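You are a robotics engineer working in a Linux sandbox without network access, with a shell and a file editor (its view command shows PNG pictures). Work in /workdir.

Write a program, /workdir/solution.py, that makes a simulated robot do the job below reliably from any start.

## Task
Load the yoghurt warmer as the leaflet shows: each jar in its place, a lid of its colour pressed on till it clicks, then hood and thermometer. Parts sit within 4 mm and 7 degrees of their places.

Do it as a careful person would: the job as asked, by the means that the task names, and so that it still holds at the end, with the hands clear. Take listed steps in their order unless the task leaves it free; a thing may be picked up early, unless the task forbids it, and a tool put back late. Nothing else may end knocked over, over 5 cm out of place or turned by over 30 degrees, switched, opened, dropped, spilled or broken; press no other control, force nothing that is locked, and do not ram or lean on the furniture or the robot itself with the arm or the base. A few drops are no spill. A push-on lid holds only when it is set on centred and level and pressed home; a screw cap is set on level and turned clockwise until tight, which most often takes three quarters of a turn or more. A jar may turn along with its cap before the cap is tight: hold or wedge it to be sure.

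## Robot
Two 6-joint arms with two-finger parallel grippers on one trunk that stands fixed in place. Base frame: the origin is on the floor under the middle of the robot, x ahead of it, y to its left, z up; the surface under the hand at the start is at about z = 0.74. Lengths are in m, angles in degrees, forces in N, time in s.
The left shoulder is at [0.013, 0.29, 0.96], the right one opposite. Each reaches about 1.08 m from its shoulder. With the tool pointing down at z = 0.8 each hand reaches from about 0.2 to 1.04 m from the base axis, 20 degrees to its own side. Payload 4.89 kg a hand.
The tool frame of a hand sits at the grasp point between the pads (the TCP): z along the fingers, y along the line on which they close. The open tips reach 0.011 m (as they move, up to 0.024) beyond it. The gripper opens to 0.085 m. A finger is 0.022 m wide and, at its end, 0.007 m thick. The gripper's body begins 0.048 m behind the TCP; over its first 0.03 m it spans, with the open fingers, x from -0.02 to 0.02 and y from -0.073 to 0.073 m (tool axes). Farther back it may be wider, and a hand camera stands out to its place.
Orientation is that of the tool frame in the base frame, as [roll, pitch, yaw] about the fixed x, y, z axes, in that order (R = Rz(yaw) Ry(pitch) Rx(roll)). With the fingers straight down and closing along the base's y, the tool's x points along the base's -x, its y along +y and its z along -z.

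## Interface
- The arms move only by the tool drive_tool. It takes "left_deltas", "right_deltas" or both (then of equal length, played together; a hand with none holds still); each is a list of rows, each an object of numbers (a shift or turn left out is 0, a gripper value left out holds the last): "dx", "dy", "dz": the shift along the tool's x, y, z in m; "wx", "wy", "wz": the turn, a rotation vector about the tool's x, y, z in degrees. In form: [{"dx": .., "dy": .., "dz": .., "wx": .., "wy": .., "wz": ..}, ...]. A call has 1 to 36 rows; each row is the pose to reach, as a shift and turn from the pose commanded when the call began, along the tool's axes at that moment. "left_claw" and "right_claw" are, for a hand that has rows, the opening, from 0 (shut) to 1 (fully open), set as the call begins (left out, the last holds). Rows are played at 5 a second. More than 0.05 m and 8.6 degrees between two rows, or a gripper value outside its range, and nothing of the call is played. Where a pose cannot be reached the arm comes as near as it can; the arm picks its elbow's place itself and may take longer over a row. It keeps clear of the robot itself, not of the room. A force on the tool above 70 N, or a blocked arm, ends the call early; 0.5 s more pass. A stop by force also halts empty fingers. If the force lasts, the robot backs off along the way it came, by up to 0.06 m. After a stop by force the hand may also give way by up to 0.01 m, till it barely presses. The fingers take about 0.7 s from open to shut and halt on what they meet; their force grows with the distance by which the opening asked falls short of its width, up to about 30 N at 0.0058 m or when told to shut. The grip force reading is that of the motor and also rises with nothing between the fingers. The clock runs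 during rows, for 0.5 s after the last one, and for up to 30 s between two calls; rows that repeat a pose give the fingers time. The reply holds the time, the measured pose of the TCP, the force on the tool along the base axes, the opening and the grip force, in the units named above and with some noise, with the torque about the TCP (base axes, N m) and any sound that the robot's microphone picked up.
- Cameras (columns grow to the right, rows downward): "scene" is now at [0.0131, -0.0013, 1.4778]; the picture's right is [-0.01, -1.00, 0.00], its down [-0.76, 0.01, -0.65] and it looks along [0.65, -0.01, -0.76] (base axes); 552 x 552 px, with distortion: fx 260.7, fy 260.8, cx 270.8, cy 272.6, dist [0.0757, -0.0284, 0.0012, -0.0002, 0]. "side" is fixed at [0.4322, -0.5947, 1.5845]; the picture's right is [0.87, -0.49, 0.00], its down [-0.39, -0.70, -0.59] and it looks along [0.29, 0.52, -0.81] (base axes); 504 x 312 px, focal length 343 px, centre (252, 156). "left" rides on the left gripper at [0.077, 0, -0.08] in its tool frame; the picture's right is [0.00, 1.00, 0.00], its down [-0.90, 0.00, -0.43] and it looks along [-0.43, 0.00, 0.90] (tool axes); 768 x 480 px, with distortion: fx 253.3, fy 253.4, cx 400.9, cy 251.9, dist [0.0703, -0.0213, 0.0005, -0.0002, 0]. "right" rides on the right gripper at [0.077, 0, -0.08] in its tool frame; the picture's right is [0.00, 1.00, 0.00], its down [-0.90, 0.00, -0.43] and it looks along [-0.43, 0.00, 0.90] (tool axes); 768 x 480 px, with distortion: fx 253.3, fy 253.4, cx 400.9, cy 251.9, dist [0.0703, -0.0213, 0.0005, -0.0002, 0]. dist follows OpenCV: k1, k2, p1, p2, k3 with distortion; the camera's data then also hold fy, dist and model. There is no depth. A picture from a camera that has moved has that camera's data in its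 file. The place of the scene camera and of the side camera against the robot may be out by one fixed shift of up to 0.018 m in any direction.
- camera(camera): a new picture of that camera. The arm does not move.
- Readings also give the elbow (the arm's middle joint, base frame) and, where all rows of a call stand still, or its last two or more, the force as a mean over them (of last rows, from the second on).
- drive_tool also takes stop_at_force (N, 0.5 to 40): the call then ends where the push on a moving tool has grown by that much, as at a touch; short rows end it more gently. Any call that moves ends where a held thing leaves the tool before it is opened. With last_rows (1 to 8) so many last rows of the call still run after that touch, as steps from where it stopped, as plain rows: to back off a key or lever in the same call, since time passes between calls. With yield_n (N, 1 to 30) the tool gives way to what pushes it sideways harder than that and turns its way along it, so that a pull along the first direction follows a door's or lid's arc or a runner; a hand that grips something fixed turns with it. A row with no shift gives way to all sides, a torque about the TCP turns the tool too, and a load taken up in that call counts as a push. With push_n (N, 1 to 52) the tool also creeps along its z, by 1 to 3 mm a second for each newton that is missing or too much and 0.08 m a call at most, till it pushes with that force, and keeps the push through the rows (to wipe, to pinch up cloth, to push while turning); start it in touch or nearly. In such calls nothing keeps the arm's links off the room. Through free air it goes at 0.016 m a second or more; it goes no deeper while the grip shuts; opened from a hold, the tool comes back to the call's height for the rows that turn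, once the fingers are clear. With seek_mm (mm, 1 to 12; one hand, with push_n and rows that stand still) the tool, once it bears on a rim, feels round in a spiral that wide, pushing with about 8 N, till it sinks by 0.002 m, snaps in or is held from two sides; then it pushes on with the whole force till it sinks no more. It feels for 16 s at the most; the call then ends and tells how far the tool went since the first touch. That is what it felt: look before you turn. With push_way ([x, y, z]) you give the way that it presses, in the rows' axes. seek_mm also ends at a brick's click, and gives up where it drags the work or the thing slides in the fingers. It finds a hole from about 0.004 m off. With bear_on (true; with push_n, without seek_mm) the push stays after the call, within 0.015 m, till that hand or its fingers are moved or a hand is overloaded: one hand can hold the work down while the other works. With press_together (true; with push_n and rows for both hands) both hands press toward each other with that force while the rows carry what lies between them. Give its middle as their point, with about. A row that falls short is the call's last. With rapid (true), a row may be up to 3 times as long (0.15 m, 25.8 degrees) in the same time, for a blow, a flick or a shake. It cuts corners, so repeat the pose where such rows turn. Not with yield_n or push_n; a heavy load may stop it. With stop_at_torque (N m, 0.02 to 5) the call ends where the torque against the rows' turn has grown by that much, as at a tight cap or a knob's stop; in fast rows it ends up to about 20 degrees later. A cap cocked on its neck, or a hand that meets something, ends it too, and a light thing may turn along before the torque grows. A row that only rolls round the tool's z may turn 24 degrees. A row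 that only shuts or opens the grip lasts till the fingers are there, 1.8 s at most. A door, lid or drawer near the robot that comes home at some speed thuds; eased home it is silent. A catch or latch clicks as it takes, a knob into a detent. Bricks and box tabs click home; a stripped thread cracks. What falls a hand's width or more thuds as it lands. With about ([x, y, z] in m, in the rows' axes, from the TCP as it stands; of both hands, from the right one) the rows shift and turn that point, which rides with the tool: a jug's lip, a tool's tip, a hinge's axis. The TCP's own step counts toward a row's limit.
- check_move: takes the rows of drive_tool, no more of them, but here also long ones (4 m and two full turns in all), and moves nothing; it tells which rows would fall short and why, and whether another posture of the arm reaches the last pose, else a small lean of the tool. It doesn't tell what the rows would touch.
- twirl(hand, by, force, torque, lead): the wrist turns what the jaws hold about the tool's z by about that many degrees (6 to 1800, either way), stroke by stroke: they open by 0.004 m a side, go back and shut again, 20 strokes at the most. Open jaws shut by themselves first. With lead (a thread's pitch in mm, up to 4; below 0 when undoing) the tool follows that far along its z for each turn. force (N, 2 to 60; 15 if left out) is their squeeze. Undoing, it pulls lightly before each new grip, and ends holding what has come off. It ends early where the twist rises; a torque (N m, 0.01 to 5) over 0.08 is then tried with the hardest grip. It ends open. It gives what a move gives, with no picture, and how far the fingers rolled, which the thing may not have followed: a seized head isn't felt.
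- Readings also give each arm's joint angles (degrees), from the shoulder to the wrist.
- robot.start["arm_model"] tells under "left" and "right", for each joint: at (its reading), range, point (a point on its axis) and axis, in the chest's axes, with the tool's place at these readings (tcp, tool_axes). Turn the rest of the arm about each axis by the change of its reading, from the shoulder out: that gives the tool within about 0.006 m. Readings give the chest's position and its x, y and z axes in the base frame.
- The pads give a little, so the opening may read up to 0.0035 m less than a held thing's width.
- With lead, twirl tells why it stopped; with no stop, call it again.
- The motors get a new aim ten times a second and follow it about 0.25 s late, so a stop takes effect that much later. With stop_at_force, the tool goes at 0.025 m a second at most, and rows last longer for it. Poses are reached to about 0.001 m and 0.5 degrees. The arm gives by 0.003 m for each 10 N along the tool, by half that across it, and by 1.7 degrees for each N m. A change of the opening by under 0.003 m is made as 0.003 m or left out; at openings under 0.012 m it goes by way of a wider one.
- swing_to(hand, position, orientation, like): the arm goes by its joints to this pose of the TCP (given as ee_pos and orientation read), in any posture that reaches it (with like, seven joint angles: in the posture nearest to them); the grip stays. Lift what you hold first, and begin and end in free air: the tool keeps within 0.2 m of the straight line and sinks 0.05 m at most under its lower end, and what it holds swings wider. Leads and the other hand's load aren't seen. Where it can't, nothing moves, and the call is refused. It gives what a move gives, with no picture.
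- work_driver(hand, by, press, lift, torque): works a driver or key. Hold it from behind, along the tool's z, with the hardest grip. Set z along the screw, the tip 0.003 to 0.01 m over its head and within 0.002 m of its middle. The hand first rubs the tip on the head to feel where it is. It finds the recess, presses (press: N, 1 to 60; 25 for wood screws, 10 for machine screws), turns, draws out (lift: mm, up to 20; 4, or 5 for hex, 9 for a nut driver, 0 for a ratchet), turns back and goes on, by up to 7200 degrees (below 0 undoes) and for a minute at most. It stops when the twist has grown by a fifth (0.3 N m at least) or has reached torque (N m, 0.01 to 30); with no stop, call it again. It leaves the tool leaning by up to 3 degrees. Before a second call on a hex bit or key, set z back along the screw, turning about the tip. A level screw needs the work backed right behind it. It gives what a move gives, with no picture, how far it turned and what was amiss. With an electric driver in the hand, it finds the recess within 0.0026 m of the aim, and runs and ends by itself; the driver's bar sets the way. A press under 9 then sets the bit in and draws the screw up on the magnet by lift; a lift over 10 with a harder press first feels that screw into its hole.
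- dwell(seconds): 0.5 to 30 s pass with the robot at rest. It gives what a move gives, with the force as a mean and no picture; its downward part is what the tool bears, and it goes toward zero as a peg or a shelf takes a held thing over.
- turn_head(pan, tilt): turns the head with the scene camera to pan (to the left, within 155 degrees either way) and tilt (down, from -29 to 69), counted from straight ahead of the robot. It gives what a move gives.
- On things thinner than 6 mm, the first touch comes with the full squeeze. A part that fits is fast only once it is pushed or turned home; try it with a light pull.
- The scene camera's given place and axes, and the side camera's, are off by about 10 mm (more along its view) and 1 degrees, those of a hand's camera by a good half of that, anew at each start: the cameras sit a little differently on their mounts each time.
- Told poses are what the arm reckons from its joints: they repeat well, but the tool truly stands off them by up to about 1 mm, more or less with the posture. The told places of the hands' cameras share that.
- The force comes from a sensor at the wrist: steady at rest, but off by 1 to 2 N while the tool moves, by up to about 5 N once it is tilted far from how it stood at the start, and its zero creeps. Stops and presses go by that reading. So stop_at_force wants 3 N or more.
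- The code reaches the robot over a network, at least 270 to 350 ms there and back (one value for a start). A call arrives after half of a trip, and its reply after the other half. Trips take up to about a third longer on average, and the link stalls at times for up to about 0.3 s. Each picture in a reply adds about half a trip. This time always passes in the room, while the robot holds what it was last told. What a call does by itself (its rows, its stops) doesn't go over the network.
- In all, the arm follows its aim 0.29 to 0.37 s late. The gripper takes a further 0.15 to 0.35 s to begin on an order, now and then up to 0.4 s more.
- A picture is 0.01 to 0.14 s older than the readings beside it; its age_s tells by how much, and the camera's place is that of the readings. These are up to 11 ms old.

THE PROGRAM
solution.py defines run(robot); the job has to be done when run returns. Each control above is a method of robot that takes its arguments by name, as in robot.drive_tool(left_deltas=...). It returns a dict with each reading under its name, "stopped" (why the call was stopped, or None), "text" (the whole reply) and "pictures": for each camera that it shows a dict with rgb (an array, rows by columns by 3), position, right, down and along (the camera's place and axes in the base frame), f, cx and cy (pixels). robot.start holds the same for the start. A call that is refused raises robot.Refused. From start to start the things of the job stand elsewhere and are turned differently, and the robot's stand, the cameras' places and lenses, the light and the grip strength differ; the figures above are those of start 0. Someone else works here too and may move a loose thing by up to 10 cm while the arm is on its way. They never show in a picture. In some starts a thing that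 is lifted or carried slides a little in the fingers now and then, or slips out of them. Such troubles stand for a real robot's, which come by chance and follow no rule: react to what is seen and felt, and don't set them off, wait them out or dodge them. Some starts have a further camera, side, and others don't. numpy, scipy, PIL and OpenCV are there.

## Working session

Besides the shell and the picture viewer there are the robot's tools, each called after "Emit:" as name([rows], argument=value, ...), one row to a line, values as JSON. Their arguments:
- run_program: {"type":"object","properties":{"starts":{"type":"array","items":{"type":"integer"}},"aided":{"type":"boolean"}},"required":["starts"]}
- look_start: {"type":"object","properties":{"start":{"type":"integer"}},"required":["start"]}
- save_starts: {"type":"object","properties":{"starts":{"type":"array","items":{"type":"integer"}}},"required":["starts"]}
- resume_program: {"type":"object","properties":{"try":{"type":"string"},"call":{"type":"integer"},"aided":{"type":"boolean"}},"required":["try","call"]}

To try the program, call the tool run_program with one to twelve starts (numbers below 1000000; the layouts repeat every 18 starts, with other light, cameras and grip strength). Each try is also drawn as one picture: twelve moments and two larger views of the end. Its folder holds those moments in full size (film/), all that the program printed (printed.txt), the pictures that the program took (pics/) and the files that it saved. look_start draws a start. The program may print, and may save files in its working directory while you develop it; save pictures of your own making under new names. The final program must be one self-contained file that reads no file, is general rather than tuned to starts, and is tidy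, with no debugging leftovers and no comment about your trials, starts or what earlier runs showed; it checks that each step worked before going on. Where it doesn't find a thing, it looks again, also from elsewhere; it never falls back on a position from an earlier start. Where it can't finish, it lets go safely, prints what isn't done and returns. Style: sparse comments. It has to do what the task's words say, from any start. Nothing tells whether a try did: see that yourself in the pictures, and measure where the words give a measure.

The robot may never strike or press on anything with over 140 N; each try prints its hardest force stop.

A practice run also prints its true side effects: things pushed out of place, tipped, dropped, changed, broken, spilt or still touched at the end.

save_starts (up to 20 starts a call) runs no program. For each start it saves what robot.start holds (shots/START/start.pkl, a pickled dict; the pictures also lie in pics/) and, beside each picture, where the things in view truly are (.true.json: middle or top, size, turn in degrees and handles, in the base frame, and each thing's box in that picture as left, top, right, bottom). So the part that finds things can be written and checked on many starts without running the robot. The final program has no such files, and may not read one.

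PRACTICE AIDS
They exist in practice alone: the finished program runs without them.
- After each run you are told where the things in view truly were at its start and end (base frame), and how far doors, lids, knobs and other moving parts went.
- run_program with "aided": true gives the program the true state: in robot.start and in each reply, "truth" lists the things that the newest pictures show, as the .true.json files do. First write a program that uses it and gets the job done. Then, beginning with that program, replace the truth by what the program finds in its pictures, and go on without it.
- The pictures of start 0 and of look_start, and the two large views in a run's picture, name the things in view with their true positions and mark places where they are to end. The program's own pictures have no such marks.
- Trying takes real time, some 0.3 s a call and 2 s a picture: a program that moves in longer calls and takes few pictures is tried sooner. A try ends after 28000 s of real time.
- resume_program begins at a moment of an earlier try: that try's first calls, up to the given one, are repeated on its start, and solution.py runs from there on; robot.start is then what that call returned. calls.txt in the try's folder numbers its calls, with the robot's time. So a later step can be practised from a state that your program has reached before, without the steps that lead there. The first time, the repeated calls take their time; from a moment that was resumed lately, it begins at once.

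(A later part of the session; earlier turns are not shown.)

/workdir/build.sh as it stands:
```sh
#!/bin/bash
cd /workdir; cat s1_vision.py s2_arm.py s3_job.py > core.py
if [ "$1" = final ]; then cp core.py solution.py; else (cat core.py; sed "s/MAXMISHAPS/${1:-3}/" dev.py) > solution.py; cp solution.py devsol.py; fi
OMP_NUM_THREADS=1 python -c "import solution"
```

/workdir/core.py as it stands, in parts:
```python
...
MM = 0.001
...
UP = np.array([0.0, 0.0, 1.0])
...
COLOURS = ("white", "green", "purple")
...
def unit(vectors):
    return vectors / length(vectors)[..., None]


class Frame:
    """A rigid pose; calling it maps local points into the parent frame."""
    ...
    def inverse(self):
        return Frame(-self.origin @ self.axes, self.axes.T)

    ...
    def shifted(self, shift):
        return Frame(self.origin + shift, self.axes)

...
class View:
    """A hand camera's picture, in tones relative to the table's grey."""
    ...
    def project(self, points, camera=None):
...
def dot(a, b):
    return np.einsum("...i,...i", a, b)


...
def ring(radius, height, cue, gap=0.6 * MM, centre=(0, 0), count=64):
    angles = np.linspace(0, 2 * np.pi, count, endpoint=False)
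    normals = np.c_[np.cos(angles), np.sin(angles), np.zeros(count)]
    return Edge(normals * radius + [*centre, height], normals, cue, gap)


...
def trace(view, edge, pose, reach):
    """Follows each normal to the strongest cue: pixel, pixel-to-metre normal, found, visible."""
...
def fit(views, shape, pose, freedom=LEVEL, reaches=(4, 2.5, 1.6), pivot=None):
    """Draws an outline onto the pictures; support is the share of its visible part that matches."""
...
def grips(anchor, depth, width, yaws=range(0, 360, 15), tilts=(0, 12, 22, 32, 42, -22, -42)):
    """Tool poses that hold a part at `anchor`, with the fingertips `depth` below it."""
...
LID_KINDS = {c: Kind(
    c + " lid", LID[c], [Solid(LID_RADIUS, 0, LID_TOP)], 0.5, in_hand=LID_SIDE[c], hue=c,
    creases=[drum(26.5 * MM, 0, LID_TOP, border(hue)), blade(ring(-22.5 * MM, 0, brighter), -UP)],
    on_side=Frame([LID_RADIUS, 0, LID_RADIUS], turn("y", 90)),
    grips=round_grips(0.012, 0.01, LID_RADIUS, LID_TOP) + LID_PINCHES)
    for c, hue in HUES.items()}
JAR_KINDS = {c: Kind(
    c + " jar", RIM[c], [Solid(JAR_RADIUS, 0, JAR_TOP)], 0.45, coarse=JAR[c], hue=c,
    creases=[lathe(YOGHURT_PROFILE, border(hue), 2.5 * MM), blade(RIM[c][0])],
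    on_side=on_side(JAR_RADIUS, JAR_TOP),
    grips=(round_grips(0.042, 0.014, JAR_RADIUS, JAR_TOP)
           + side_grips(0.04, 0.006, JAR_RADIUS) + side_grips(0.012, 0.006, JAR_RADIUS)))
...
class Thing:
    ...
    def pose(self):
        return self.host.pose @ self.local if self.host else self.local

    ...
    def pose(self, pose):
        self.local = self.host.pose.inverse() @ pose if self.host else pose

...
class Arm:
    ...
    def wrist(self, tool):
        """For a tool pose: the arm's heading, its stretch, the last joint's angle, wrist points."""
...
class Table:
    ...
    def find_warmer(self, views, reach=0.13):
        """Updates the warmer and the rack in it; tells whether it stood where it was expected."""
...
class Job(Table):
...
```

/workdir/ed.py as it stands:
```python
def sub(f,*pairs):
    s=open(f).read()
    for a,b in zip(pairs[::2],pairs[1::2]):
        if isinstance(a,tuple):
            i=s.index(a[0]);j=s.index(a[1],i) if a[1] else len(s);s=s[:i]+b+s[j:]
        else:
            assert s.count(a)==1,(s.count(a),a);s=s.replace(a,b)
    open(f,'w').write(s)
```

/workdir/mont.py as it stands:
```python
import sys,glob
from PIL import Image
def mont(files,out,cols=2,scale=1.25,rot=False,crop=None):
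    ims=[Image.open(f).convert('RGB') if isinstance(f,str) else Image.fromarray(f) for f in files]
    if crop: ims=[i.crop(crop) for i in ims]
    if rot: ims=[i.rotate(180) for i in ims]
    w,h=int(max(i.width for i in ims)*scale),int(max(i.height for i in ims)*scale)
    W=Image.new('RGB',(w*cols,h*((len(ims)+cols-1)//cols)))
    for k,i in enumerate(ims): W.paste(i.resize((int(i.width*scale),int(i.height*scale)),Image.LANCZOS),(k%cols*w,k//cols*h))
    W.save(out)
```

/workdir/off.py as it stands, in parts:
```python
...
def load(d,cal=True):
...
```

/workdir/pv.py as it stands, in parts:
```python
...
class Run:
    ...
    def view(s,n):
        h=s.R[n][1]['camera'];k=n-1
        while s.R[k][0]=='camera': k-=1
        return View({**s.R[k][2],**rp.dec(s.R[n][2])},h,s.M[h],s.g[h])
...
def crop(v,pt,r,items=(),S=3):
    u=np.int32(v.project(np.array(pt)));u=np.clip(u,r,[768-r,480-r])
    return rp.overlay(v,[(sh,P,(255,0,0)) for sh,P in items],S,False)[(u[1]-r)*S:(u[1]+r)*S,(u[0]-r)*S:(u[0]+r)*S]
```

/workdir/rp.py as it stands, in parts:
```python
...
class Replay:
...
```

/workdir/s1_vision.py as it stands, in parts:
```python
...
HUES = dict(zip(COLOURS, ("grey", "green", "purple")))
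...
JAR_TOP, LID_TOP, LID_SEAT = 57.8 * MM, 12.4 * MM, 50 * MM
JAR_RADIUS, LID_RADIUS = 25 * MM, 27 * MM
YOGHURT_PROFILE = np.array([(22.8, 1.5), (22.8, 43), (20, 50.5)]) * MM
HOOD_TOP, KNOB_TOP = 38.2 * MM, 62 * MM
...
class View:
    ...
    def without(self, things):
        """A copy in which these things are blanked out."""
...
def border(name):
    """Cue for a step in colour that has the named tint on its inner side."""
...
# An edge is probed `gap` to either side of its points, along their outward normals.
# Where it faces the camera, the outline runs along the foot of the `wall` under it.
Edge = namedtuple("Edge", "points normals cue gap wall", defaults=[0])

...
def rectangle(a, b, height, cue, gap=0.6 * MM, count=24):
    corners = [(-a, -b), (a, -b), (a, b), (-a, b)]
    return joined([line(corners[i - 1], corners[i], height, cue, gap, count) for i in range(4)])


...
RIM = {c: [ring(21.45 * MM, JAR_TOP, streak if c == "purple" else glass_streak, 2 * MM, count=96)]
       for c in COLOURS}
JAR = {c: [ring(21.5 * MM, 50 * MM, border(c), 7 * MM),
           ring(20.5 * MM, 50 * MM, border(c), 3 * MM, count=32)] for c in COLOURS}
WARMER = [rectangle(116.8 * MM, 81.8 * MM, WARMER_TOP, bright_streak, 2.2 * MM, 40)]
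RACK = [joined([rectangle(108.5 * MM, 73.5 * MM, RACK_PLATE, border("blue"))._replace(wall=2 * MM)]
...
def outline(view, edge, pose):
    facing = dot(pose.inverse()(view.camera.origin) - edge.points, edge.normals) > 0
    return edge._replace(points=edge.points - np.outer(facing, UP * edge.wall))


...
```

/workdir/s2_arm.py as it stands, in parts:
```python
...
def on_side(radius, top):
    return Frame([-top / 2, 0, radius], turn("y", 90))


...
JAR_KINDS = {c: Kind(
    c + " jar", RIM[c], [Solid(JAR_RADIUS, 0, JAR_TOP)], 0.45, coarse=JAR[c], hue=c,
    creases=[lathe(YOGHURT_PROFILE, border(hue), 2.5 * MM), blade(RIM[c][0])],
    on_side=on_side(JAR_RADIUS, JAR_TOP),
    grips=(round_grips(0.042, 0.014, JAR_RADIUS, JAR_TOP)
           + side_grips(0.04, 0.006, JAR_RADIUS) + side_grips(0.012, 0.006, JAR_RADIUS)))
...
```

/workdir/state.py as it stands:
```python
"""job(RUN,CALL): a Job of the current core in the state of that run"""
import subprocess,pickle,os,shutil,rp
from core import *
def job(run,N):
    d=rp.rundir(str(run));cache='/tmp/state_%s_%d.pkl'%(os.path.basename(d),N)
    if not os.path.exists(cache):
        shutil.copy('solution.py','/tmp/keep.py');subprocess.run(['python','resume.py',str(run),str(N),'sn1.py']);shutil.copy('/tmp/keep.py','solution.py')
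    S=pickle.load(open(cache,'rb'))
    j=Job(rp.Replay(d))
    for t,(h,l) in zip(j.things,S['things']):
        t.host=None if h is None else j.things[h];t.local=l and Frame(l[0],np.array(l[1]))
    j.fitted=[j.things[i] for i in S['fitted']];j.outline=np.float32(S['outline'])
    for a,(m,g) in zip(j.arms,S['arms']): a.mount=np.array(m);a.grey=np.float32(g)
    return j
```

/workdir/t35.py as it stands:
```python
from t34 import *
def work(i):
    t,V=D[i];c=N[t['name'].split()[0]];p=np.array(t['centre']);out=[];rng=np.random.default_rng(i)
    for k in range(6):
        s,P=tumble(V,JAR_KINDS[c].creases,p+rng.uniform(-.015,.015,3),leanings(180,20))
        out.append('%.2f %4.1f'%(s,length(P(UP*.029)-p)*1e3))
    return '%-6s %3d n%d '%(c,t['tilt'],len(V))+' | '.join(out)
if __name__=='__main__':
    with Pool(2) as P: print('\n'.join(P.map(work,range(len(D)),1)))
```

```bash
cd /workdir && cat > cams.py <<'E'
import sys,glob,json,numpy as np
d=sys.argv[1];calls=[l.split() for l in open(d+'/calls.txt')];cam=[c for c in calls if c[-1]=='camera']
fs=[f for f in sorted(glob.glob(d+'/pics/*.json')) if 'true' not in f and not f.split('/')[-1].startswith('000')]
out=[]
for c,f in zip(cam,fs):
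    j=json.load(open(f));out.append('#%s:%s%s'%(c[0],f.split('/')[-1][:5],np.int32(np.array(j['position'])*100).tolist()))
print(len(cam),len(fs),' '.join(out).replace(', ',','))
E
ls runs/031_start42 runs/031_start42/pics | head -14; python cams.py runs/031_start42;  python cams.py runs/031_start46 | cut -c1-2200
```

```text
runs/031_start42:
calls.txt
film
film.png
pics
printed.txt
solution.py

runs/031_start42/pics:
000_left.json
000_left.png
000_right.json
000_right.png
000_scene.json
99 99 #5:006_r[42,-33,113] #7:008_r[63,-31,113] #9:011_r[79,-36,112] #11:014_r[75,-10,112] #13:016_r[61,-10,114] #15:019_r[42,-6,114] #18:023_l[42,50,113] #20:025_l[63,46,113] #22:028_l[79,48,112] #24:030_l[77,17,112] #26:033_l[63,20,113] #28:035_l[42,17,113] #31:039_r[63,2,94] #33:042_r[61,-7,95] #35:044_r[70,-10,93] #38:048_l[70,4,94] #40:051_l[62,0,96] #42:054_l[63,-8,94] #45:058_r[85,-4,92] #49:064_l[89,1,92] #52:068_l[91,40,89] #61:079_l[71,2,93] #63:081_l[73,24,93] #69:088_l[71,13,91] #71:091_l[60,-22,90] #78:099_l[83,21,94] #84:106_l[82,25,91] #86:108_l[73,-9,90] #93:117_l[87,12,94] #99:124_l[84,15,91] #101:126_l[70,0,91] #108:134_l[74,19,95] #114:141_l[72,22,92] #117:145_r[83,-19,90] #124:152_r[81,1,94] #130:159_r[80,0,91] #132:162_r[89,-31,90] #139:169_r[66,-9,94] #146:178_l[68,-3,91] #153:185_l[86,21,95] #159:192_l[86,21,92] #163:196_r[96,-29,85] #170:204_r[63,-10,88] #178:213_r[68,-10,91] #185:221_r[72,6,95] #191:227_r[70,4,92] #194:231_l[61,-5,91] #201:238_l[85,18,92] #203:240_l[85,18,92] #205:242_l[85,18,92] #209:247_l[72,1,92] #216:254_r[38,-29,114] #218:256_r[59,-27,113] #220:259_r[75,-32,112] #222:261_r[71,-6,112] #224:263_r[57,-6,114] #226:265_r[38,-2,114] #230:269_l[38,53,114] #232:271_l[59,50,113] #234:273_l[75,52,112] #236:275_l[73,21,112] #238:277_l[59,24,114] #240:280_l[38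,21,113] #243:283_r[85,-5,92] #247:287_l[89,1,92] #251:292_r[77,-4,94] #253:294_r[78,-15,91] #255:296_r[66,-4,91] #257:298_r[77,6,91] #259:300_r[86,-4,91] #261:302_r[68,-2,94] #263:304_r[68,-13,91] #265:306_r[57,-2,91] #267:309_r[67,8,91] #269:311_r[77,-2,91] #272:314_l[71,0,91] #279:322_l[84,18,93] #281:324_l[86,21,93] #294:337_l[63,5,90] #301:345_l[86,11,91] #314:358_l[62,-16,92] #321:366_l[73,18,93] #335:381_r[73,-41,90] #342:388_r[77,5,91] #355:402_r[75,-26,92] #362:409_r[71,7,93] #375:423_r[58,-40,89] #383:431_r[75,12,90] #397:446_l[66,29,92] #404:453_l[68,13,97] #406:455_l[85,27,97] #412:461_l[78,18,96] #416:466_r[85,-4,92] #419:469_r[90,1,92] #427:477_r[66,-12,101] #435:486_r[70,-6,92] #437:488_r[65,-12,92] #444:495_r[75,10,94] #453:504_r[79,12,100]
89 89 #5:006_r[42,-33,114] #7:008_r[63,-31,113] #9:011_r[79,-36,112] #11:013_r[75,-10,112] #13:016_r[61,-10,113] #15:018_r[42,-6,114] #18:022_l[42,50,113] #20:024_l[63,46,114] #22:027_l[79,48,112] #24:030_l[77,17,112] #26:032_l[63,20,114] #28:035_l[42,17,114] #31:039_r[56,13,94] #33:042_r[55,3,96] #35:044_r[64,0,94] #38:048_l[64,14,94] #40:051_l[55,11,95] #42:053_l[56,2,94] #44:056_l[63,22,92] #46:058_l[62,30,92] #48:060_l[78,51,91] #55:070_l[78,9,95] #57:072_l[77,31,95] #63:079_l[75,20,93] #65:082_l[63,-20,90] #72:090_l[82,16,94] #78:098_l[78,16,91] #80:100_l[79,1,90] #87:108_l[83,27,94] #93:115_l[80,30,91] #96:119_r[82,-16,90] #103:127_r[76,5,94] #109:134_r[73,2,91] #111:136_r[71,-18,88] #118:144_r[82,4,92] #123:150_r[81,3,91] #128:155_r[81,3,91] #134:162_r[55,-1,91] #143:172_r[38,-29,113] #145:174_r[59,-27,113] #147:177_r[75,-32,112] #149:179_r[70,-6,112] #151:181_r[57,-5,114] #153:183_r[38,-2,113] #156:186_l[38,54,113] #158:188_l[59,50,113] #160:191_l[75,51,112] #162:193_l[73,20,112] #164:195_l[59,24,113] #166:197_l[38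,21,113] #168:200_l[63,22,92] #170:202_l[62,30,92] #173:205_r[66,0,96] #175:207_r[66,-11,93] #177:209_r[55,0,93] #179:211_r[66,10,93] #181:214_r[75,0,93] #184:217_l[59,2,91] #191:225_l[82,14,95] #197:231_l[81,15,92] #200:235_r[72,-28,88] #207:242_r[73,16,92] #213:249_r[69,16,89] #215:251_r[89,-12,88] #222:258_r[74,14,92] #228:265_r[74,14,89] #231:268_l[64,-8,91] #238:276_l[81,11,93] #251:290_l[58,-11,92] #258:298_l[84,26,93] #271:311_l[73,5,92] #278:319_l[84,19,93] #291:333_l[56,-7,92] #298:340_l[76,24,93] #311:354_l[57,13,92] #318:361_l[77,12,93] #331:375_l[56,-23,92] #338:382_l[77,18,93] #351:396_l[58,44,92] #358:403_l[77,5,97] #360:405_l[77,27,97] #378:424_l[75,16,96] #380:426_l[63,22,92] #382:428_l[62,30,92] #389:436_l[58,-2,99] #397:444_r[65,5,92] #399:446_r[59,0,92] #406:454_r[75,14,94] #415:463_r[79,16,100]
```

```bash
cd /workdir && sed -n '195,210p' runs/031_start42/calls.txt | tr '\n' ';'; echo; sed -n '110,141p' runs/031_start46/calls.txt | tr '\n' ';'; python - <<'E'
from mont import mont
mont(['runs/031_start42/pics/%s.png'%n for n in('238_left','242_left','322_left','324_left')],'v/a.png',cols=2,scale=1,rot=True)
mont(['runs/031_start46/pics/%s.png'%n for n in('136_right','144_right','150_right','155_right')],'v/b.png',cols=2,scale=1,rot=True)
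E
```

```text
195 492.5 s drive_tool;196 494.2 s drive_tool;197 498.6 s drive_tool;198 500.6 s drive_tool;199 503.3 s drive_tool;200 507.5 s drive_tool;201 507.9 s camera;202 509.5 s drive_tool;203 509.8 s camera;204 511.4 s drive_tool;205 511.7 s camera;206 513.5 s drive_tool;207 514.9 s drive_tool;208 518.9 s drive_tool;209 519.2 s camera;210 520.7 s drive_tool;
110 274.4 s drive_tool;111 274.8 s camera;112 276.4 s drive_tool;113 278.2 s drive_tool;114 281.6 s drive_tool;115 283.7 s drive_tool;116 286.5 s drive_tool;117 290.4 s drive_tool;118 290.7 s camera;119 292.6 s drive_tool;120 298.2 s drive_tool;121 300.2 s drive_tool;122 301.7 s drive_tool;123 302.1 s camera;124 303.8 s drive_tool;125 309.3 s drive_tool;126 311.5 s drive_tool;127 312.9 s drive_tool;128 313.2 s camera;129 315.0 s drive_tool;130 320.4 s drive_tool;131 322.6 s drive_tool;132 324.1 s drive_tool;133 328.2 s drive_tool;134 328.5 s camera;135 330.2 s drive_tool;136 338.5 s drive_tool;137 339.9 s drive_tool;138 341.8 s drive_tool;139 344.0 s drive_tool;140 345.4 s drive_tool;141 348.4 s drive_tool;
```

View /workdir/v/a.png

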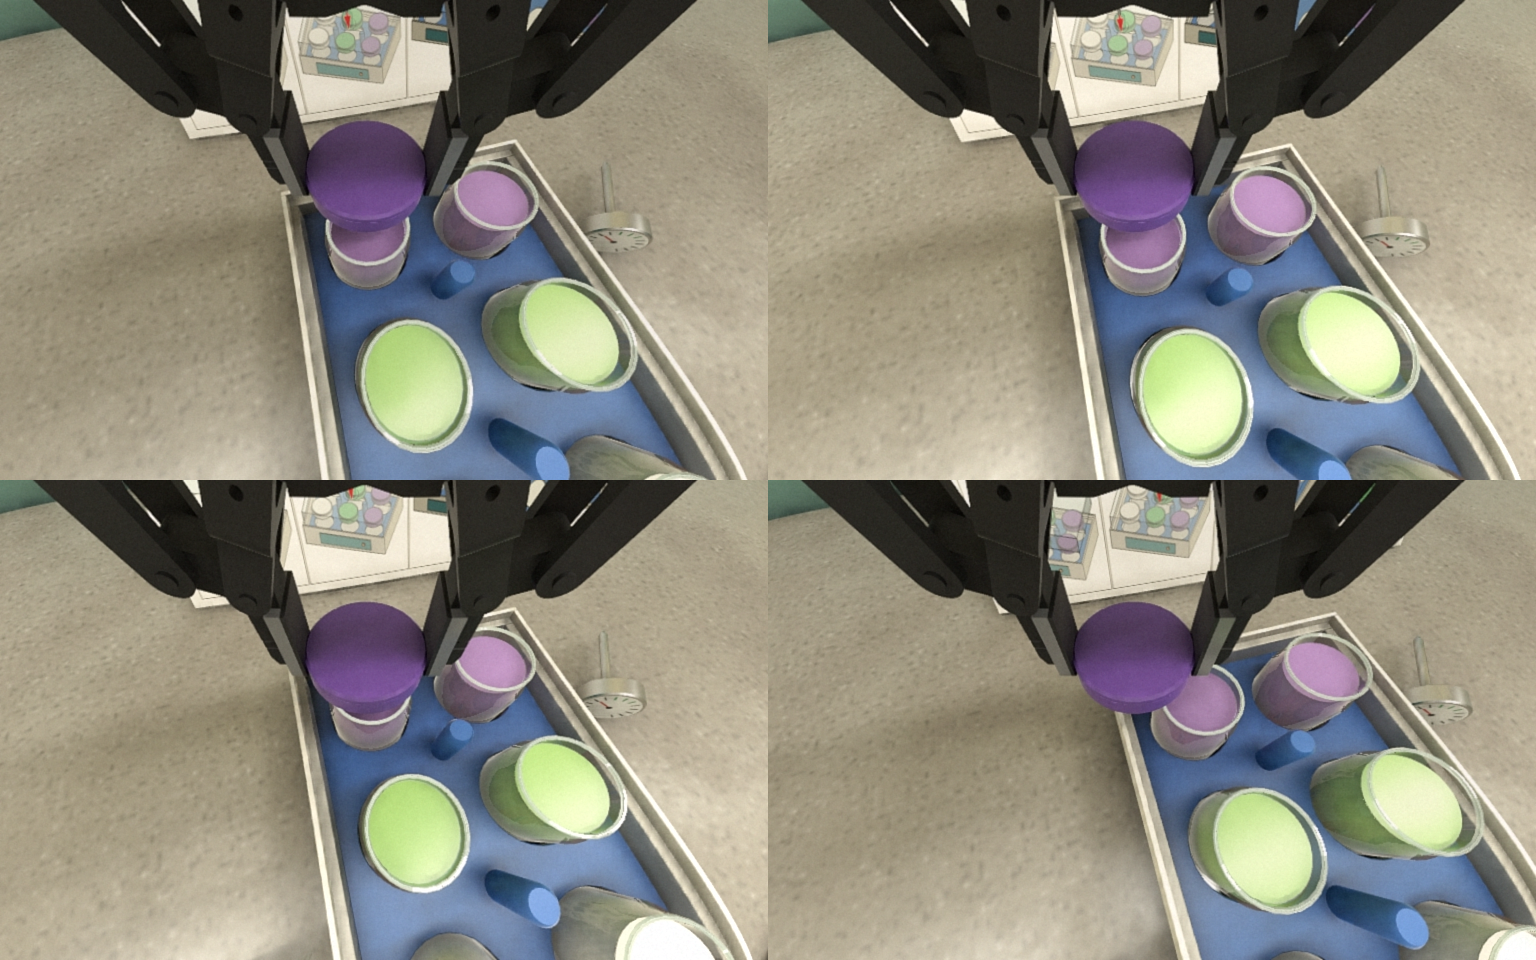

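View /workdir/v/b.png

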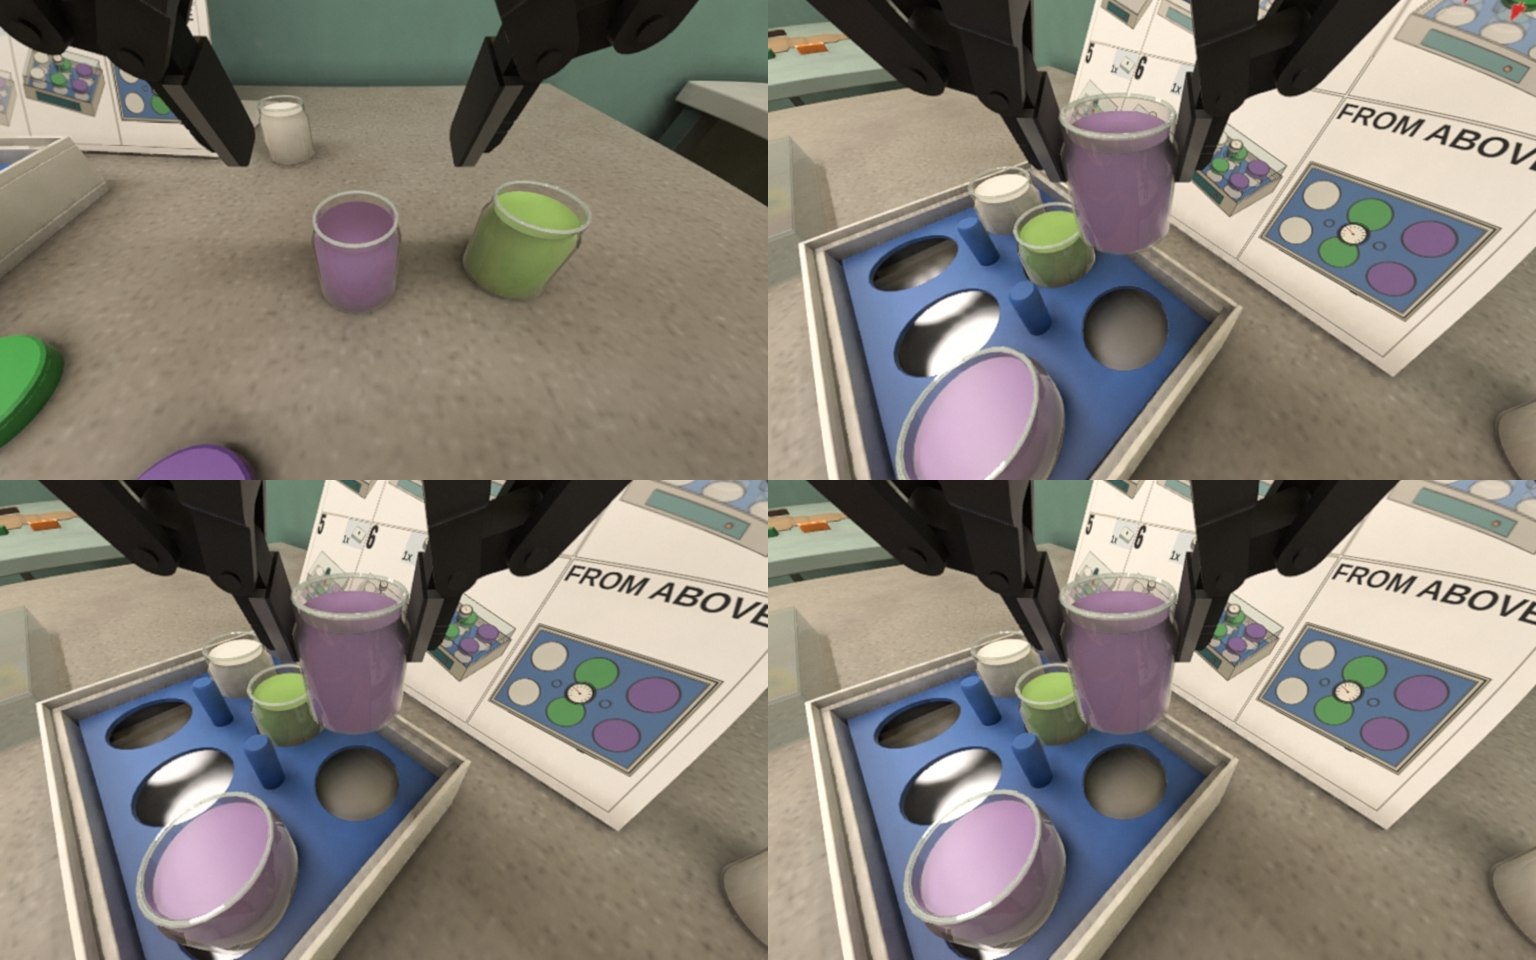

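```bash
cd /workdir && cat runs/031_start46/pics/144_right.json | tr -d ' \n' | cut -c1-600; echo; cat > fv.py <<'E'
"""views from a clean run's pics/, with the mounts of a dev run on the same start"""
from pv import *
import json,glob
from PIL import Image
def fview(d,name,dev,opening):
    j=json.load(open(f'runs/{d}/pics/{name}.json'));h=name.split('_')[1]
    p={**j,'rgb':np.array(Image.open(f'runs/{d}/pics/{name}.png').convert('RGB'))}
    v0=dev.view([n for n in dev.pics if dev.R[n][1]['camera']==h][0]);rel=v0.told.inverse()@v0.tool
    T=Frame(j['position'],Rotation.from_matrix(np.c_[j['right'],j['down'],j['along']]).as_matrix())@rel
    return View({'pictures':{h:p},h+'_ee_pos':T.origin,h+'_orientation':Rotation.from_matrix(T.axes).as_euler('xyz',degrees=True),h+'_grip_width':opening},h,dev.M[h],dev.g[h])
E
cat > t36.py <<'E'
from fv import *
dev=Run('032_start42');j=Job(rp.Replay(dev.d))
for n in('238_left','240_left','242_left','322_left','324_left'):
    v=fview('031_start42',n,dev,.053);print(n,v.tool.origin*1e3,'%.0f %.0f'%(v.tool.yaw,v.tool.lean),'stretch %.4f'%j.arms[1].wrist(v.tool)[1])
print(re.findall(r'leaflet \[.*?\]',dev.log))
dev=Run('032_start46');K=JAR_KINDS['purple'];ims=[]
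for n in('144_right','150_right','162_right'):
    v=fview('031_start46',n,dev,.049);print(n,v.tool.origin*1e3,'%.0f %.0f'%(v.tool.yaw,v.tool.lean))
    g=[g for g in K.grips if abs(g.tool.lean-v.tool.lean)<1][0];pose=v.tool@g.tool.inverse();pivot=Frame(pose(g.anchor),v.tool.axes);F=[]
    for s in (0,-3,3,-6,6,-9,9,12):
        f=fit([v],K.shape,pose.shifted(v.tool.axes[:,2]*s*MM),(.1,.1,4,0,0,0),pivot=pivot);F.append(f);print('  %d: %.2f %.1f'%(s,f.support,pivot.inverse()(f.pose(g.anchor))[2]*1e3),end='')
    f=fit([v],K.shape,max(F,key=lambda f:f.support).pose,(4,.1,4,0,0,0),pivot=pivot);print('\n  free %.2f'%f.support,pivot.inverse()(f.pose(g.anchor))*1e3)
    ims.append(crop(v,pose(UP*.035),100,[(K.shape+[ring(.025,0,None)],pose)],S=2))
mont(ims,'v/a.png',cols=3,scale=1.2,rot=True)
E
OMP_NUM_THREADS=1 python t36.py
```

```text
{"position":[0.82,0.0414,0.9246],"right":[-0.7165,0.6976,-0.0007],"down":[0.473,0.4866,0.7345],"along":[0.5127,0.5259,-0.6786],"f":253.3,"cx":400.9,"cy":251.9,"fy":253.4,"dist":[0.0703,-0.0213,0.0005,-0.0002,0],"model":"radial","age_s":0.101}

238_left [925.6 155.1 850.2] 161 0 stretch 0.8054
240_left [929.4 157.4 850.2] 161 0 stretch 0.8082
242_left [930.4 157.7 850.1] 161 0 stretch 0.8092
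322_left [915.5 160.3 850.6] 161 0 stretch 0.7964
324_left [932.2 190.8 850.5] 161 0 stretch 0.8041
['leaflet [1059   63   -6]', 'leaflet [1057   65   -6]']
144_right [890.5 114.7 879.1] -134 22
  0: 0.41 0.6  -3: 0.28 -1.2  3: 0.41 1.7  -6: 0.14 -5.2  6: 0.26 6.9  -9: 0.55 -8.6  9: 0.26 8.8  12: 0.34 9.5
  free 0.55 [ 0.   0.  -8.6]
150_right [882.5 105.9 871.4] -134 22
  0: 0.41 0.6  -3: 0.09 -2.6  3: 0.14 2.7  -6: 0.08 -6.1  6: 0.25 6.2  -9: 0.43 -8.8  9: 0.31 8.4  12: 0.21 9.5
  free 0.52 [ 0.   0.  -8.8]
162_right [660.8 -10.3 871.4] -180 22
  0: 0.83 0.7  -3: 0.41 -2.0  3: 0.25 3.4  -6: 0.10 -7.1  6: 0.18 5.3  -9: 0.52 -9.8  9: 0.14 8.4  12: 0.05 12.0
  free 0.81 [-0.3 -0.   0.9]
```

View /workdir/v/a.png

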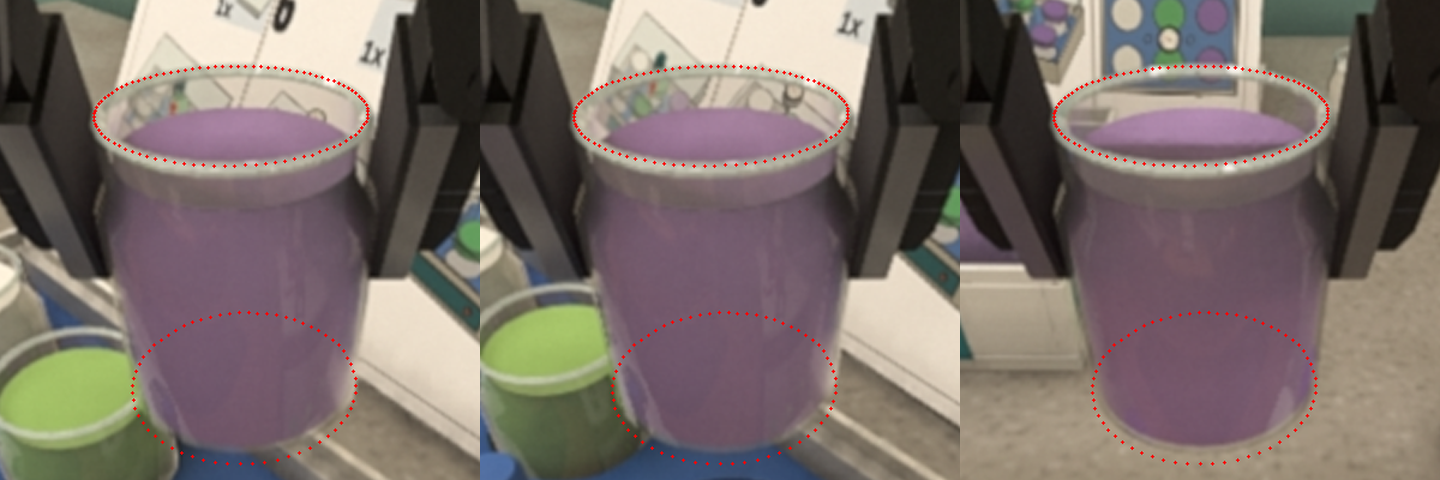

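```bash
cd /workdir && cat > t37.py <<'E'
from fv import *
import state
j=state.job('032_start42',194);dev=Run('032_start42')
print([t.kind.name for t in j.fitted])
K=LID_KINDS['purple'];lid=[l for l in j.lids if l.kind is K][0]
W=j.warmer.pose
for n in('238_left','240_left','242_left','322_left','324_left'):
    v=fview('031_start42',n,dev,.053);lid.pose=v.tool@K.grips[0].tool.inverse();j.warmer.pose=W
    print(n,j.find_warmer([v.without([lid])]),(j.warmer.pose.origin-W.origin)*1e3)
E
export OMP_NUM_THREADS=1; python t37.py
python - <<'E'
from ed import sub
sub('s1_vision.py',
'''# Where it faces the camera, the outline runs along the foot of the `wall` under it.
Edge = namedtuple("Edge", "points normals cue gap wall", defaults=[0])''',
'''# Where it faces the camera, the outline runs `wall` lower and `flare` farther out.
Edge = namedtuple("Edge", "points normals cue gap wall flare", defaults=[0, 0])''',
'''    return edge._replace(points=edge.points - np.outer(facing, UP * edge.wall))''',
'''    foot = edge.points + edge.normals * edge.flare - UP * edge.wall
    return edge._replace(points=np.where(facing[:, None], foot, edge.points))''',
'''WARMER = [rectangle(116.8''','''YOGHURT = {c: [ring(20 * MM, 50.5 * MM, border(hue))._replace(wall=49 * MM, flare=2.8 * MM)]
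           for c, hue in HUES.items()}
WARMER = [rectangle(116.8''')
E
./build.sh 3
cat > t38.py <<'E'
from fv import *
from multiprocessing import Pool
def views(d):
    r=Run(d)
    for m in re.finditer(r'PICK \w+ (\w+) jar grip\(w50 lean(\d+)\)([\s\S]*?)(?=ADVANCE|MISHAP)',r.log):
        for n in re.findall(r'#(\d+) pic \w+\n  load',m.group(3)):
            if int(m.group(2))<45: yield d+' '+n,m.group(1),int(m.group(2)),r.view(int(n))
    if d=='032_start46':
        for n in('144_right','150_right','162_right'): yield n,'purple',22,fview('031_start46',n,r,.049)
def work(d):
    out=[]
    for name,c,lean,v in views(d):
        K=JAR_KINDS[c];G=[g for g in K.grips[:168] if abs(g.tool.lean-lean)<1]
        g=min(G,key=lambda g:(v.tool@g.tool.inverse()).lean);pose=v.tool@g.tool.inverse();pivot=Frame(pose(g.anchor),v.tool.axes);row=[]
        for shape in (K.shape,YOGHURT[c],K.shape+YOGHURT[c]):
            F=[fit([v],shape,pose.shifted(v.tool.axes[:,2]*s*MM),(.1,.1,4,0,0,0),pivot=pivot) for s in (0,-3,3,-6,6,-9,9,12)]
            S=[(f.support,pivot.inverse()(f.pose(g.anchor))[2]*1e3) for f in F];b=max(S);o=max([s for s in S if abs(s[1]-b[1])>2.5])
            row.append('%.2f@%4.1f (%.2f@%4.1f)'%(*b,*o))
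        out.append('%-16s %-6s %2d '%(name,c,lean)+' | '.join(row))
    return '\n'.join(out)
if __name__=='__main__':
    with Pool(2) as P: print('\n'.join(P.map(work,['032_start46','032_start42','016_start36','016_start37','016_start40','013_start11','013_start13'],1)))
E
python t38.py
```

```text
state after call 195
['rack', 'purple jar', 'green jar', 'green jar', 'white jar', 'purple jar', 'white jar', 'purple lid']
238_left True [-4.   0.3  0. ]
240_left True [-1.8  0.1  0. ]
242_left True [0.5 0.2 0. ]
322_left True [-0.  -0.1  0. ]
324_left True [-6.4  0.3  0. ]
032_start46 72   green  12 0.80@-0.7 (0.39@ 7.7) | 0.61@-1.9 (0.02@ 9.3) | 0.49@-0.8 (0.20@ 7.7)
032_start46 87   white  12 0.75@-1.2 (0.11@ 6.2) | 0.69@-2.4 (0.19@-8.9) | 0.54@-1.3 (0.11@ 4.7)
032_start46 104  purple 12 0.84@ 0.8 (0.41@ 9.3) | 0.51@-0.4 (0.13@-12.8) | 0.42@ 0.8 (0.31@-1.8)
032_start46 119  purple 22 0.62@ 1.6 (0.50@-8.7) | 0.45@-0.7 (0.33@-3.4) | 0.32@ 1.5 (0.23@ 9.5)
032_start46 134  green  12 0.97@ 1.2 (0.39@ 9.4) | 0.67@-0.1 (0.00@12.0) | 0.54@ 1.1 (0.21@ 9.4)
032_start46 149  white  22 0.90@ 1.1 (0.09@-7.0) | 0.79@-0.6 (0.47@-7.4) | 0.59@ 1.1 (0.33@-7.4)
144_right        purple 22 0.55@-8.6 (0.41@ 0.6) | 0.45@-0.6 (0.33@-3.2) | 0.25@-0.5 (0.19@-8.6)
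150_right        purple 22 0.43@-8.8 (0.41@ 0.6) | 0.45@-0.6 (0.27@-3.1) | 0.28@-0.6 (0.22@-8.7)
162_right        purple 22 0.83@ 0.7 (0.52@-9.8) | 0.36@-0.6 (0.33@-3.1) | 0.43@ 0.7 (0.35@-2.0)
032_start42 78   purple 12 0.89@ 0.4 (0.35@ 6.9) | 0.75@-1.2 (0.23@-12.2) | 0.51@ 0.4 (0.20@ 6.9)
032_start42 93   green  12 1.00@ 0.4 (0.47@ 8.9) | 0.55@-1.2 (0.16@-7.0) | 0.51@ 0.4 (0.24@ 8.9)
032_start42 109  green  12 0.91@-2.0 (0.29@ 5.7) | 0.52@-3.5 (0.29@-8.5) | 0.47@-2.0 (0.17@-8.8)
032_start42 124  white   0 1.00@-0.3 (0.36@ 7.4) | 0.56@-7.3 (0.47@-1.9) | 0.61@-0.3 (0.33@-7.3)
032_start42 139  purple 22 0.54@ 0.7 (0.33@-2.4) | 0.70@-0.7 (0.04@10.4) | 0.38@-0.7 (0.25@ 1.8)
032_start42 154  white  42 0.00@12.0 (0.00@ 9.0) | 0.52@-1.2 (0.38@ 5.8) | 0.47@-1.2 (0.34@ 5.8)
032_start42 170  white   0 1.00@ 1.1 (0.30@ 6.2) | 0.51@-0.4 (0.45@-6.0) | 0.53@ 1.1 (0.27@-6.0)
016_start36 74   green   0 0.86@ 0.6 (0.36@ 7.7) | 0.55@-0.7 (0.19@-6.1) | 0.49@ 0.6 (0.21@ 7.7)
016_start36 90   purple  0 0.95@-0.3 (0.32@ 6.0) | 0.45@-1.5 (0.08@-12.8) | 0.49@-0.3 (0.16@ 6.0)
016_start36 105  green   0 0.96@ 0.1 (0.28@ 4.7) | 0.43@-0.8 (0.02@-9.8) | 0.50@ 0.1 (0.14@ 4.7)
016_start36 120  purple  0 0.98@ 0.0 (0.34@ 7.6) | 0.52@-1.3 (0.07@-5.0) | 0.50@-0.0 (0.18@ 7.6)
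016_start36 135  white   0 1.00@ 0.1 (0.26@ 8.1) | 0.80@-1.3 (0.63@-6.9) | 0.70@ 0.1 (0.36@-7.0)
016_start36 152  white  22 0.93@ 0.7 (0.10@ 6.8) | 0.75@-1.0 (0.45@-7.9) | 0.68@ 0.7 (0.26@-7.9)
016_start37 74   green   0 0.85@ 0.7 (0.33@ 7.9) | 0.48@-0.5 (0.13@-9.6) | 0.49@ 0.7 (0.20@ 5.5)
016_start37 89   white   0 0.82@ 0.6 (0.24@ 8.0) | 0.40@-0.9 (0.40@-6.8) | 0.49@ 0.6 (0.25@-6.7)
016_start37 104  green   0 0.98@ 0.2 (0.49@ 7.5) | 0.66@-1.1 (0.09@-7.3) | 0.54@ 0.2 (0.26@ 7.5)
016_start37 120  purple  0 0.98@ 1.0 (0.53@ 8.8) | 0.62@-0.3 (0.17@-13.4) | 0.56@ 1.0 (0.28@ 8.8)
016_start37 137  white   0 1.00@ 0.2 (0.15@-5.5) | 0.79@-7.1 (0.56@-1.5) | 0.56@ 0.2 (0.45@-7.0)
016_start37 152  purple  0 0.89@ 0.6 (0.34@ 7.4) | 0.47@-0.6 (0.15@-14.6) | 0.47@ 0.5 (0.18@ 7.0)
016_start40 72   green   0 1.00@ 0.8 (0.35@ 5.5) | 0.55@-0.4 (0.09@-5.9) | 0.51@ 0.8 (0.18@ 5.5)
016_start40 87   purple  0 0.96@-0.7 (0.50@ 7.0) | 0.48@-2.1 (0.13@-6.9) | 0.44@-1.8 (0.26@ 7.0)
016_start40 102  white   0 0.93@ 0.2 (0.23@ 8.1) | 0.48@-1.4 (0.42@-7.3) | 0.62@ 0.2 (0.27@-7.3)
016_start40 118  green  12 1.00@ 0.8 (0.46@ 7.8) | 0.62@-0.4 (0.18@-3.7) | 0.50@ 0.8 (0.23@ 8.0)
016_start40 133  white  12 1.00@ 1.0 (0.19@ 6.7) | 0.49@-9.1 (0.41@ 2.6) | 0.64@ 1.0 (0.25@-9.0)
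016_start40 150  purple 22 0.93@ 0.9 (0.24@-8.6) | 0.70@-0.7 (0.04@12.3) | 0.50@ 0.9 (0.15@-8.6)
013_start11 72   green  12 0.98@ 0.9 (0.37@ 6.8) | 0.49@-0.2 (0.31@-3.5) | 0.50@ 0.9 (0.21@ 6.8)
013_start11 87   white   0 1.00@-0.5 (0.29@ 2.4) | 0.68@-2.0 (0.57@-7.8) | 0.66@-0.5 (0.30@-9.6)
013_start11 104  purple 12 0.80@ 0.7 (0.29@-2.5) | 0.48@-0.5 (0.11@-5.4) | 0.31@-0.5 (0.13@-8.5)
013_start11 120  green  12 0.96@-0.8 (0.52@ 5.1) | 0.33@-1.9 (0.24@-7.8) | 0.50@-0.8 (0.29@ 5.1)
013_start11 135  purple 12 0.51@ 7.1 (0.27@-0.0) | 0.50@-2.5 (0.13@-6.3) | 0.37@-2.5 (0.27@ 7.1)
013_start11 152  white  22 0.95@-0.2 (0.42@ 9.2) | 0.84@-1.6 (0.18@-6.1) | 0.59@-1.6 (0.27@ 1.1)
013_start13 78   purple  0 1.00@ 0.1 (0.37@ 6.5) | 0.58@-1.2 (0.15@-12.2) | 0.54@ 0.1 (0.20@ 6.5)
013_start13 93   white   0 1.00@ 0.1 (0.28@ 5.1) | 0.72@-1.4 (0.43@-7.0) | 0.71@ 0.1 (0.26@-7.0)
013_start13 109  green  12 0.76@-1.1 (0.47@ 5.5) | 0.48@-2.4 (0.24@-5.4) | 0.40@-1.1 (0.25@ 5.5)
013_start13 124  purple  0 0.98@ 0.7 (0.46@ 8.3) | 0.54@-0.7 (0.17@-5.5) | 0.51@ 0.7 (0.25@ 8.3)
013_start13 140  white   0 0.98@ 0.5 (0.22@ 9.2) | 0.53@-0.9 (0.48@-6.6) | 0.62@ 0.5 (0.33@-6.7)
013_start13 157  green  22 0.90@ 0.6 (0.28@ 9.4) | 0.49@-0.7 (0.09@12.8) | 0.48@ 0.6 (0.15@ 9.4)
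```

```bash
cd /workdir && cat > t39.py <<'E'
from t38 import *
def work(d):
    out=[]
    for name,c,lean,v in views(d):
        K=JAR_KINDS[c];G=[g for g in K.grips[:168] if abs(g.tool.lean-lean)<1]
        g=min(G,key=lambda g:(v.tool@g.tool.inverse()).lean);pose=v.tool@g.tool.inverse();pivot=Frame(pose(g.anchor),v.tool.axes)
        f=fit([v],K.shape,pose,(1,.5,4,0,0,0),pivot=pivot)
        if f.support<.75: continue
        row=[COLOURS.index(c),lean];eye=unit(f.pose.inverse()(v.camera.origin)*[1,1,0])
        for r,z,s in((20,51.8,-1),(22.8,2.5,1)):
            e=ring(r*MM,z*MM,border(HUES[c]));px,ac,found,_=trace(v,e,f.pose,3*MM);m=-dot(v.project(f.pose(e.points))-px,ac)*1e3;a=e.normals@eye*s
            row+=[np.median(m[found&(a>lo)&(a<=hi)]) for lo,hi in((.9,1.1),(.6,.9),(.3,.6),(0,.3))]
        out.append(row)
    return out
if __name__=='__main__':
    import warnings;warnings.simplefilter('ignore')
    with Pool(2) as P: A=np.array(sum(P.map(work,['032_start46','032_start42','016_start36','016_start37','016_start40','013_start11','013_start13'],1),[]))
    for c in range(3):
        for l in (0,12,22): B=A[(A[:,0]==c)&(A[:,1]==l)];print(COLOURS[c],l,len(B),np.nanmedian(B[:,2:],0))
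E
OMP_NUM_THREADS=1 python t39.py
```

```text
white 0 9 [0.3 0.3 0.3 2.5 0.8 1.1 0.6 1.2]
white 12 2 [ 0.5  0.  -0.   nan  0.9  0.8  0.4  0.2]
white 22 3 [ 0.1  0.1 -0.   0.8  0.5  0.7  1.6  1.3]
green 0 5 [-0.1 -0.   0.1  0.2 -0.3 -1.7 -0.9 -1.3]
green 12 8 [-0.5 -0.3 -0.1 -0.1 -0.6 -0.6 -1.2 -1.6]
green 22 1 [-0.4 -0.6 -0.3  nan -0.3 -0.6 -1.6 -1.3]
purple 0 7 [-0.   0.   0.1  1.3 -0.7 -1.7 -1.5 -0.6]
purple 12 3 [-0.4 -0.2  0.1 -0.  -0.5 -0.5 -0.6 -1.5]
purple 22 2 [-0.6 -0.5 -0.1 -0.4 -0.1 -0.3 -0.3 -0.4]
```

```bash
cd /workdir && export OMP_NUM_THREADS=1; python - <<'E'
from ed import sub
sub('s1_vision.py','ring(20 * MM, 50.5 * MM, border(hue))._replace(wall=49 * MM, flare=2.8 * MM)','ring(20 * MM, 51.6 * MM, border(hue))._replace(wall=49 * MM, flare=2.4 * MM)',
'[(22.8, 1.5), (22.8, 43), (20, 50.5)]','[(22.8, 2.5), (22.8, 44), (20, 51.6)]')
sub('s2_arm.py','''coarse=JAR[c], hue=c,
''','''coarse=JAR[c], hue=c,
''','''    on_side=on_side(JAR_RADIUS, JAR_TOP),
''','''    on_side=on_side(JAR_RADIUS, JAR_TOP), in_hand=RIM[c] + YOGHURT[c],
''')
E
./build.sh 3; python t38.py | awk -F'|' '{print substr($1,1,27) $3}' | paste - - ; sed -i 's/range(6)/range(2)/' t35.py; python t35.py | paste - -
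```

```text
032_start46 72   green  12  0.83@-0.7 (0.22@ 7.7)	032_start46 87   white  12  0.61@-1.1 (0.12@ 4.5)
032_start46 104  purple 12  0.77@ 0.8 (0.22@ 9.3)	032_start46 119  purple 22  0.46@ 0.3 (0.18@-8.7)
032_start46 134  green  12  0.83@ 1.2 (0.20@ 9.4)	032_start46 149  white  22  0.69@ 1.0 (0.28@-6.0)
144_right        purple 22  0.59@ 0.7 (0.21@-8.6)	150_right        purple 22  0.58@ 0.7 (0.18@ 8.4)
162_right        purple 22  0.81@ 0.7 (0.33@-1.9)	032_start42 78   purple 12  0.83@ 0.2 (0.21@-9.4)
032_start42 93   green  12  0.86@ 0.3 (0.24@ 8.9)	032_start42 109  green  12  0.71@-2.0 (0.16@ 5.7)
032_start42 124  white   0  0.68@-0.3 (0.37@-6.3)	032_start42 139  purple 22  0.65@ 0.7 (0.21@-2.4)
032_start42 154  white  42  0.38@ 8.7 (0.22@ 2.6)	032_start42 170  white   0  0.71@ 1.1 (0.27@ 6.2)
016_start36 74   green   0  0.79@ 0.5 (0.20@ 7.7)	016_start36 90   purple  0  0.70@-0.4 (0.17@ 6.0)
016_start36 105  green   0  0.70@ 0.2 (0.13@ 4.7)	016_start36 120  purple  0  0.77@-0.1 (0.18@ 7.6)
016_start36 135  white   0  0.87@ 0.1 (0.36@-5.8)	016_start36 152  white  22  0.65@ 0.7 (0.23@-6.6)
016_start37 74   green   0  0.64@ 0.7 (0.20@-2.2)	016_start37 89   white   0  0.51@ 0.5 (0.23@ 5.1)
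016_start37 104  green   0  0.81@ 0.1 (0.27@ 7.5)	016_start37 120  purple  0  0.80@ 0.9 (0.30@ 8.8)
016_start37 137  white   0  0.70@ 0.1 (0.45@-5.9)	016_start37 152  purple  0  0.67@ 0.6 (0.18@ 7.0)
016_start40 72   green   0  0.78@ 0.8 (0.17@ 8.2)	016_start40 87   purple  0  0.70@-0.9 (0.26@ 7.0)
016_start40 102  white   0  0.58@ 0.2 (0.26@-6.2)	016_start40 118  green  12  0.88@ 0.8 (0.25@ 7.8)
016_start40 133  white  12  0.64@ 1.0 (0.26@-8.0)	016_start40 150  purple 22  0.87@ 0.9 (0.14@-8.6)
013_start11 72   green  12  0.84@ 1.0 (0.20@ 6.8)	013_start11 87   white   0  0.72@-0.6 (0.34@-6.7)
013_start11 104  purple 12  0.69@ 0.7 (0.22@-2.5)	013_start11 120  green  12  0.66@-0.8 (0.26@ 5.1)
013_start11 135  purple 12  0.51@-1.2 (0.26@ 7.1)	013_start11 152  white  22  0.82@-0.2 (0.31@-5.9)
013_start13 78   purple  0  0.84@ 0.1 (0.20@ 6.5)	013_start13 93   white   0  0.72@ 0.1 (0.25@-5.9)
013_start13 109  green  12  0.71@-1.2 (0.25@ 5.5)	013_start13 124  purple  0  0.77@ 0.6 (0.24@ 8.3)
013_start13 140  white   0  0.70@ 0.4 (0.30@-5.5)	013_start13 157  green  22  0.85@ 0.6 (0.15@ 9.4)
white   55 n5 0.76  1.0 | 0.76  0.4	white    0 n5 0.75  1.0 | 0.75  1.0
green    0 n3 0.87  0.5 | 0.87  0.5	purple  90 n5 0.60  1.0 | 0.60  1.2
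green   90 n5 0.64  0.7 | 0.64  0.6	purple  45 n5 0.76  1.7 | 0.76  1.6
white   90 n5 0.65  1.9 | 0.65  2.0	white   90 n4 0.68  0.3 | 0.68  0.8
purple  90 n5 0.57  0.9 | 0.56  0.6	green   90 n5 0.61  0.6 | 0.61  1.2
purple  90 n5 0.60  1.2 | 0.60  1.3	green   90 n5 0.68  1.9 | 0.68  1.9
white   53 n5 0.76  1.2 | 0.76  1.2	white   90 n5 0.63  1.6 | 0.63  1.9
purple 130 n5 0.50  1.3 | 0.50  1.3	green   90 n5 0.64  1.8 | 0.63  1.9
```

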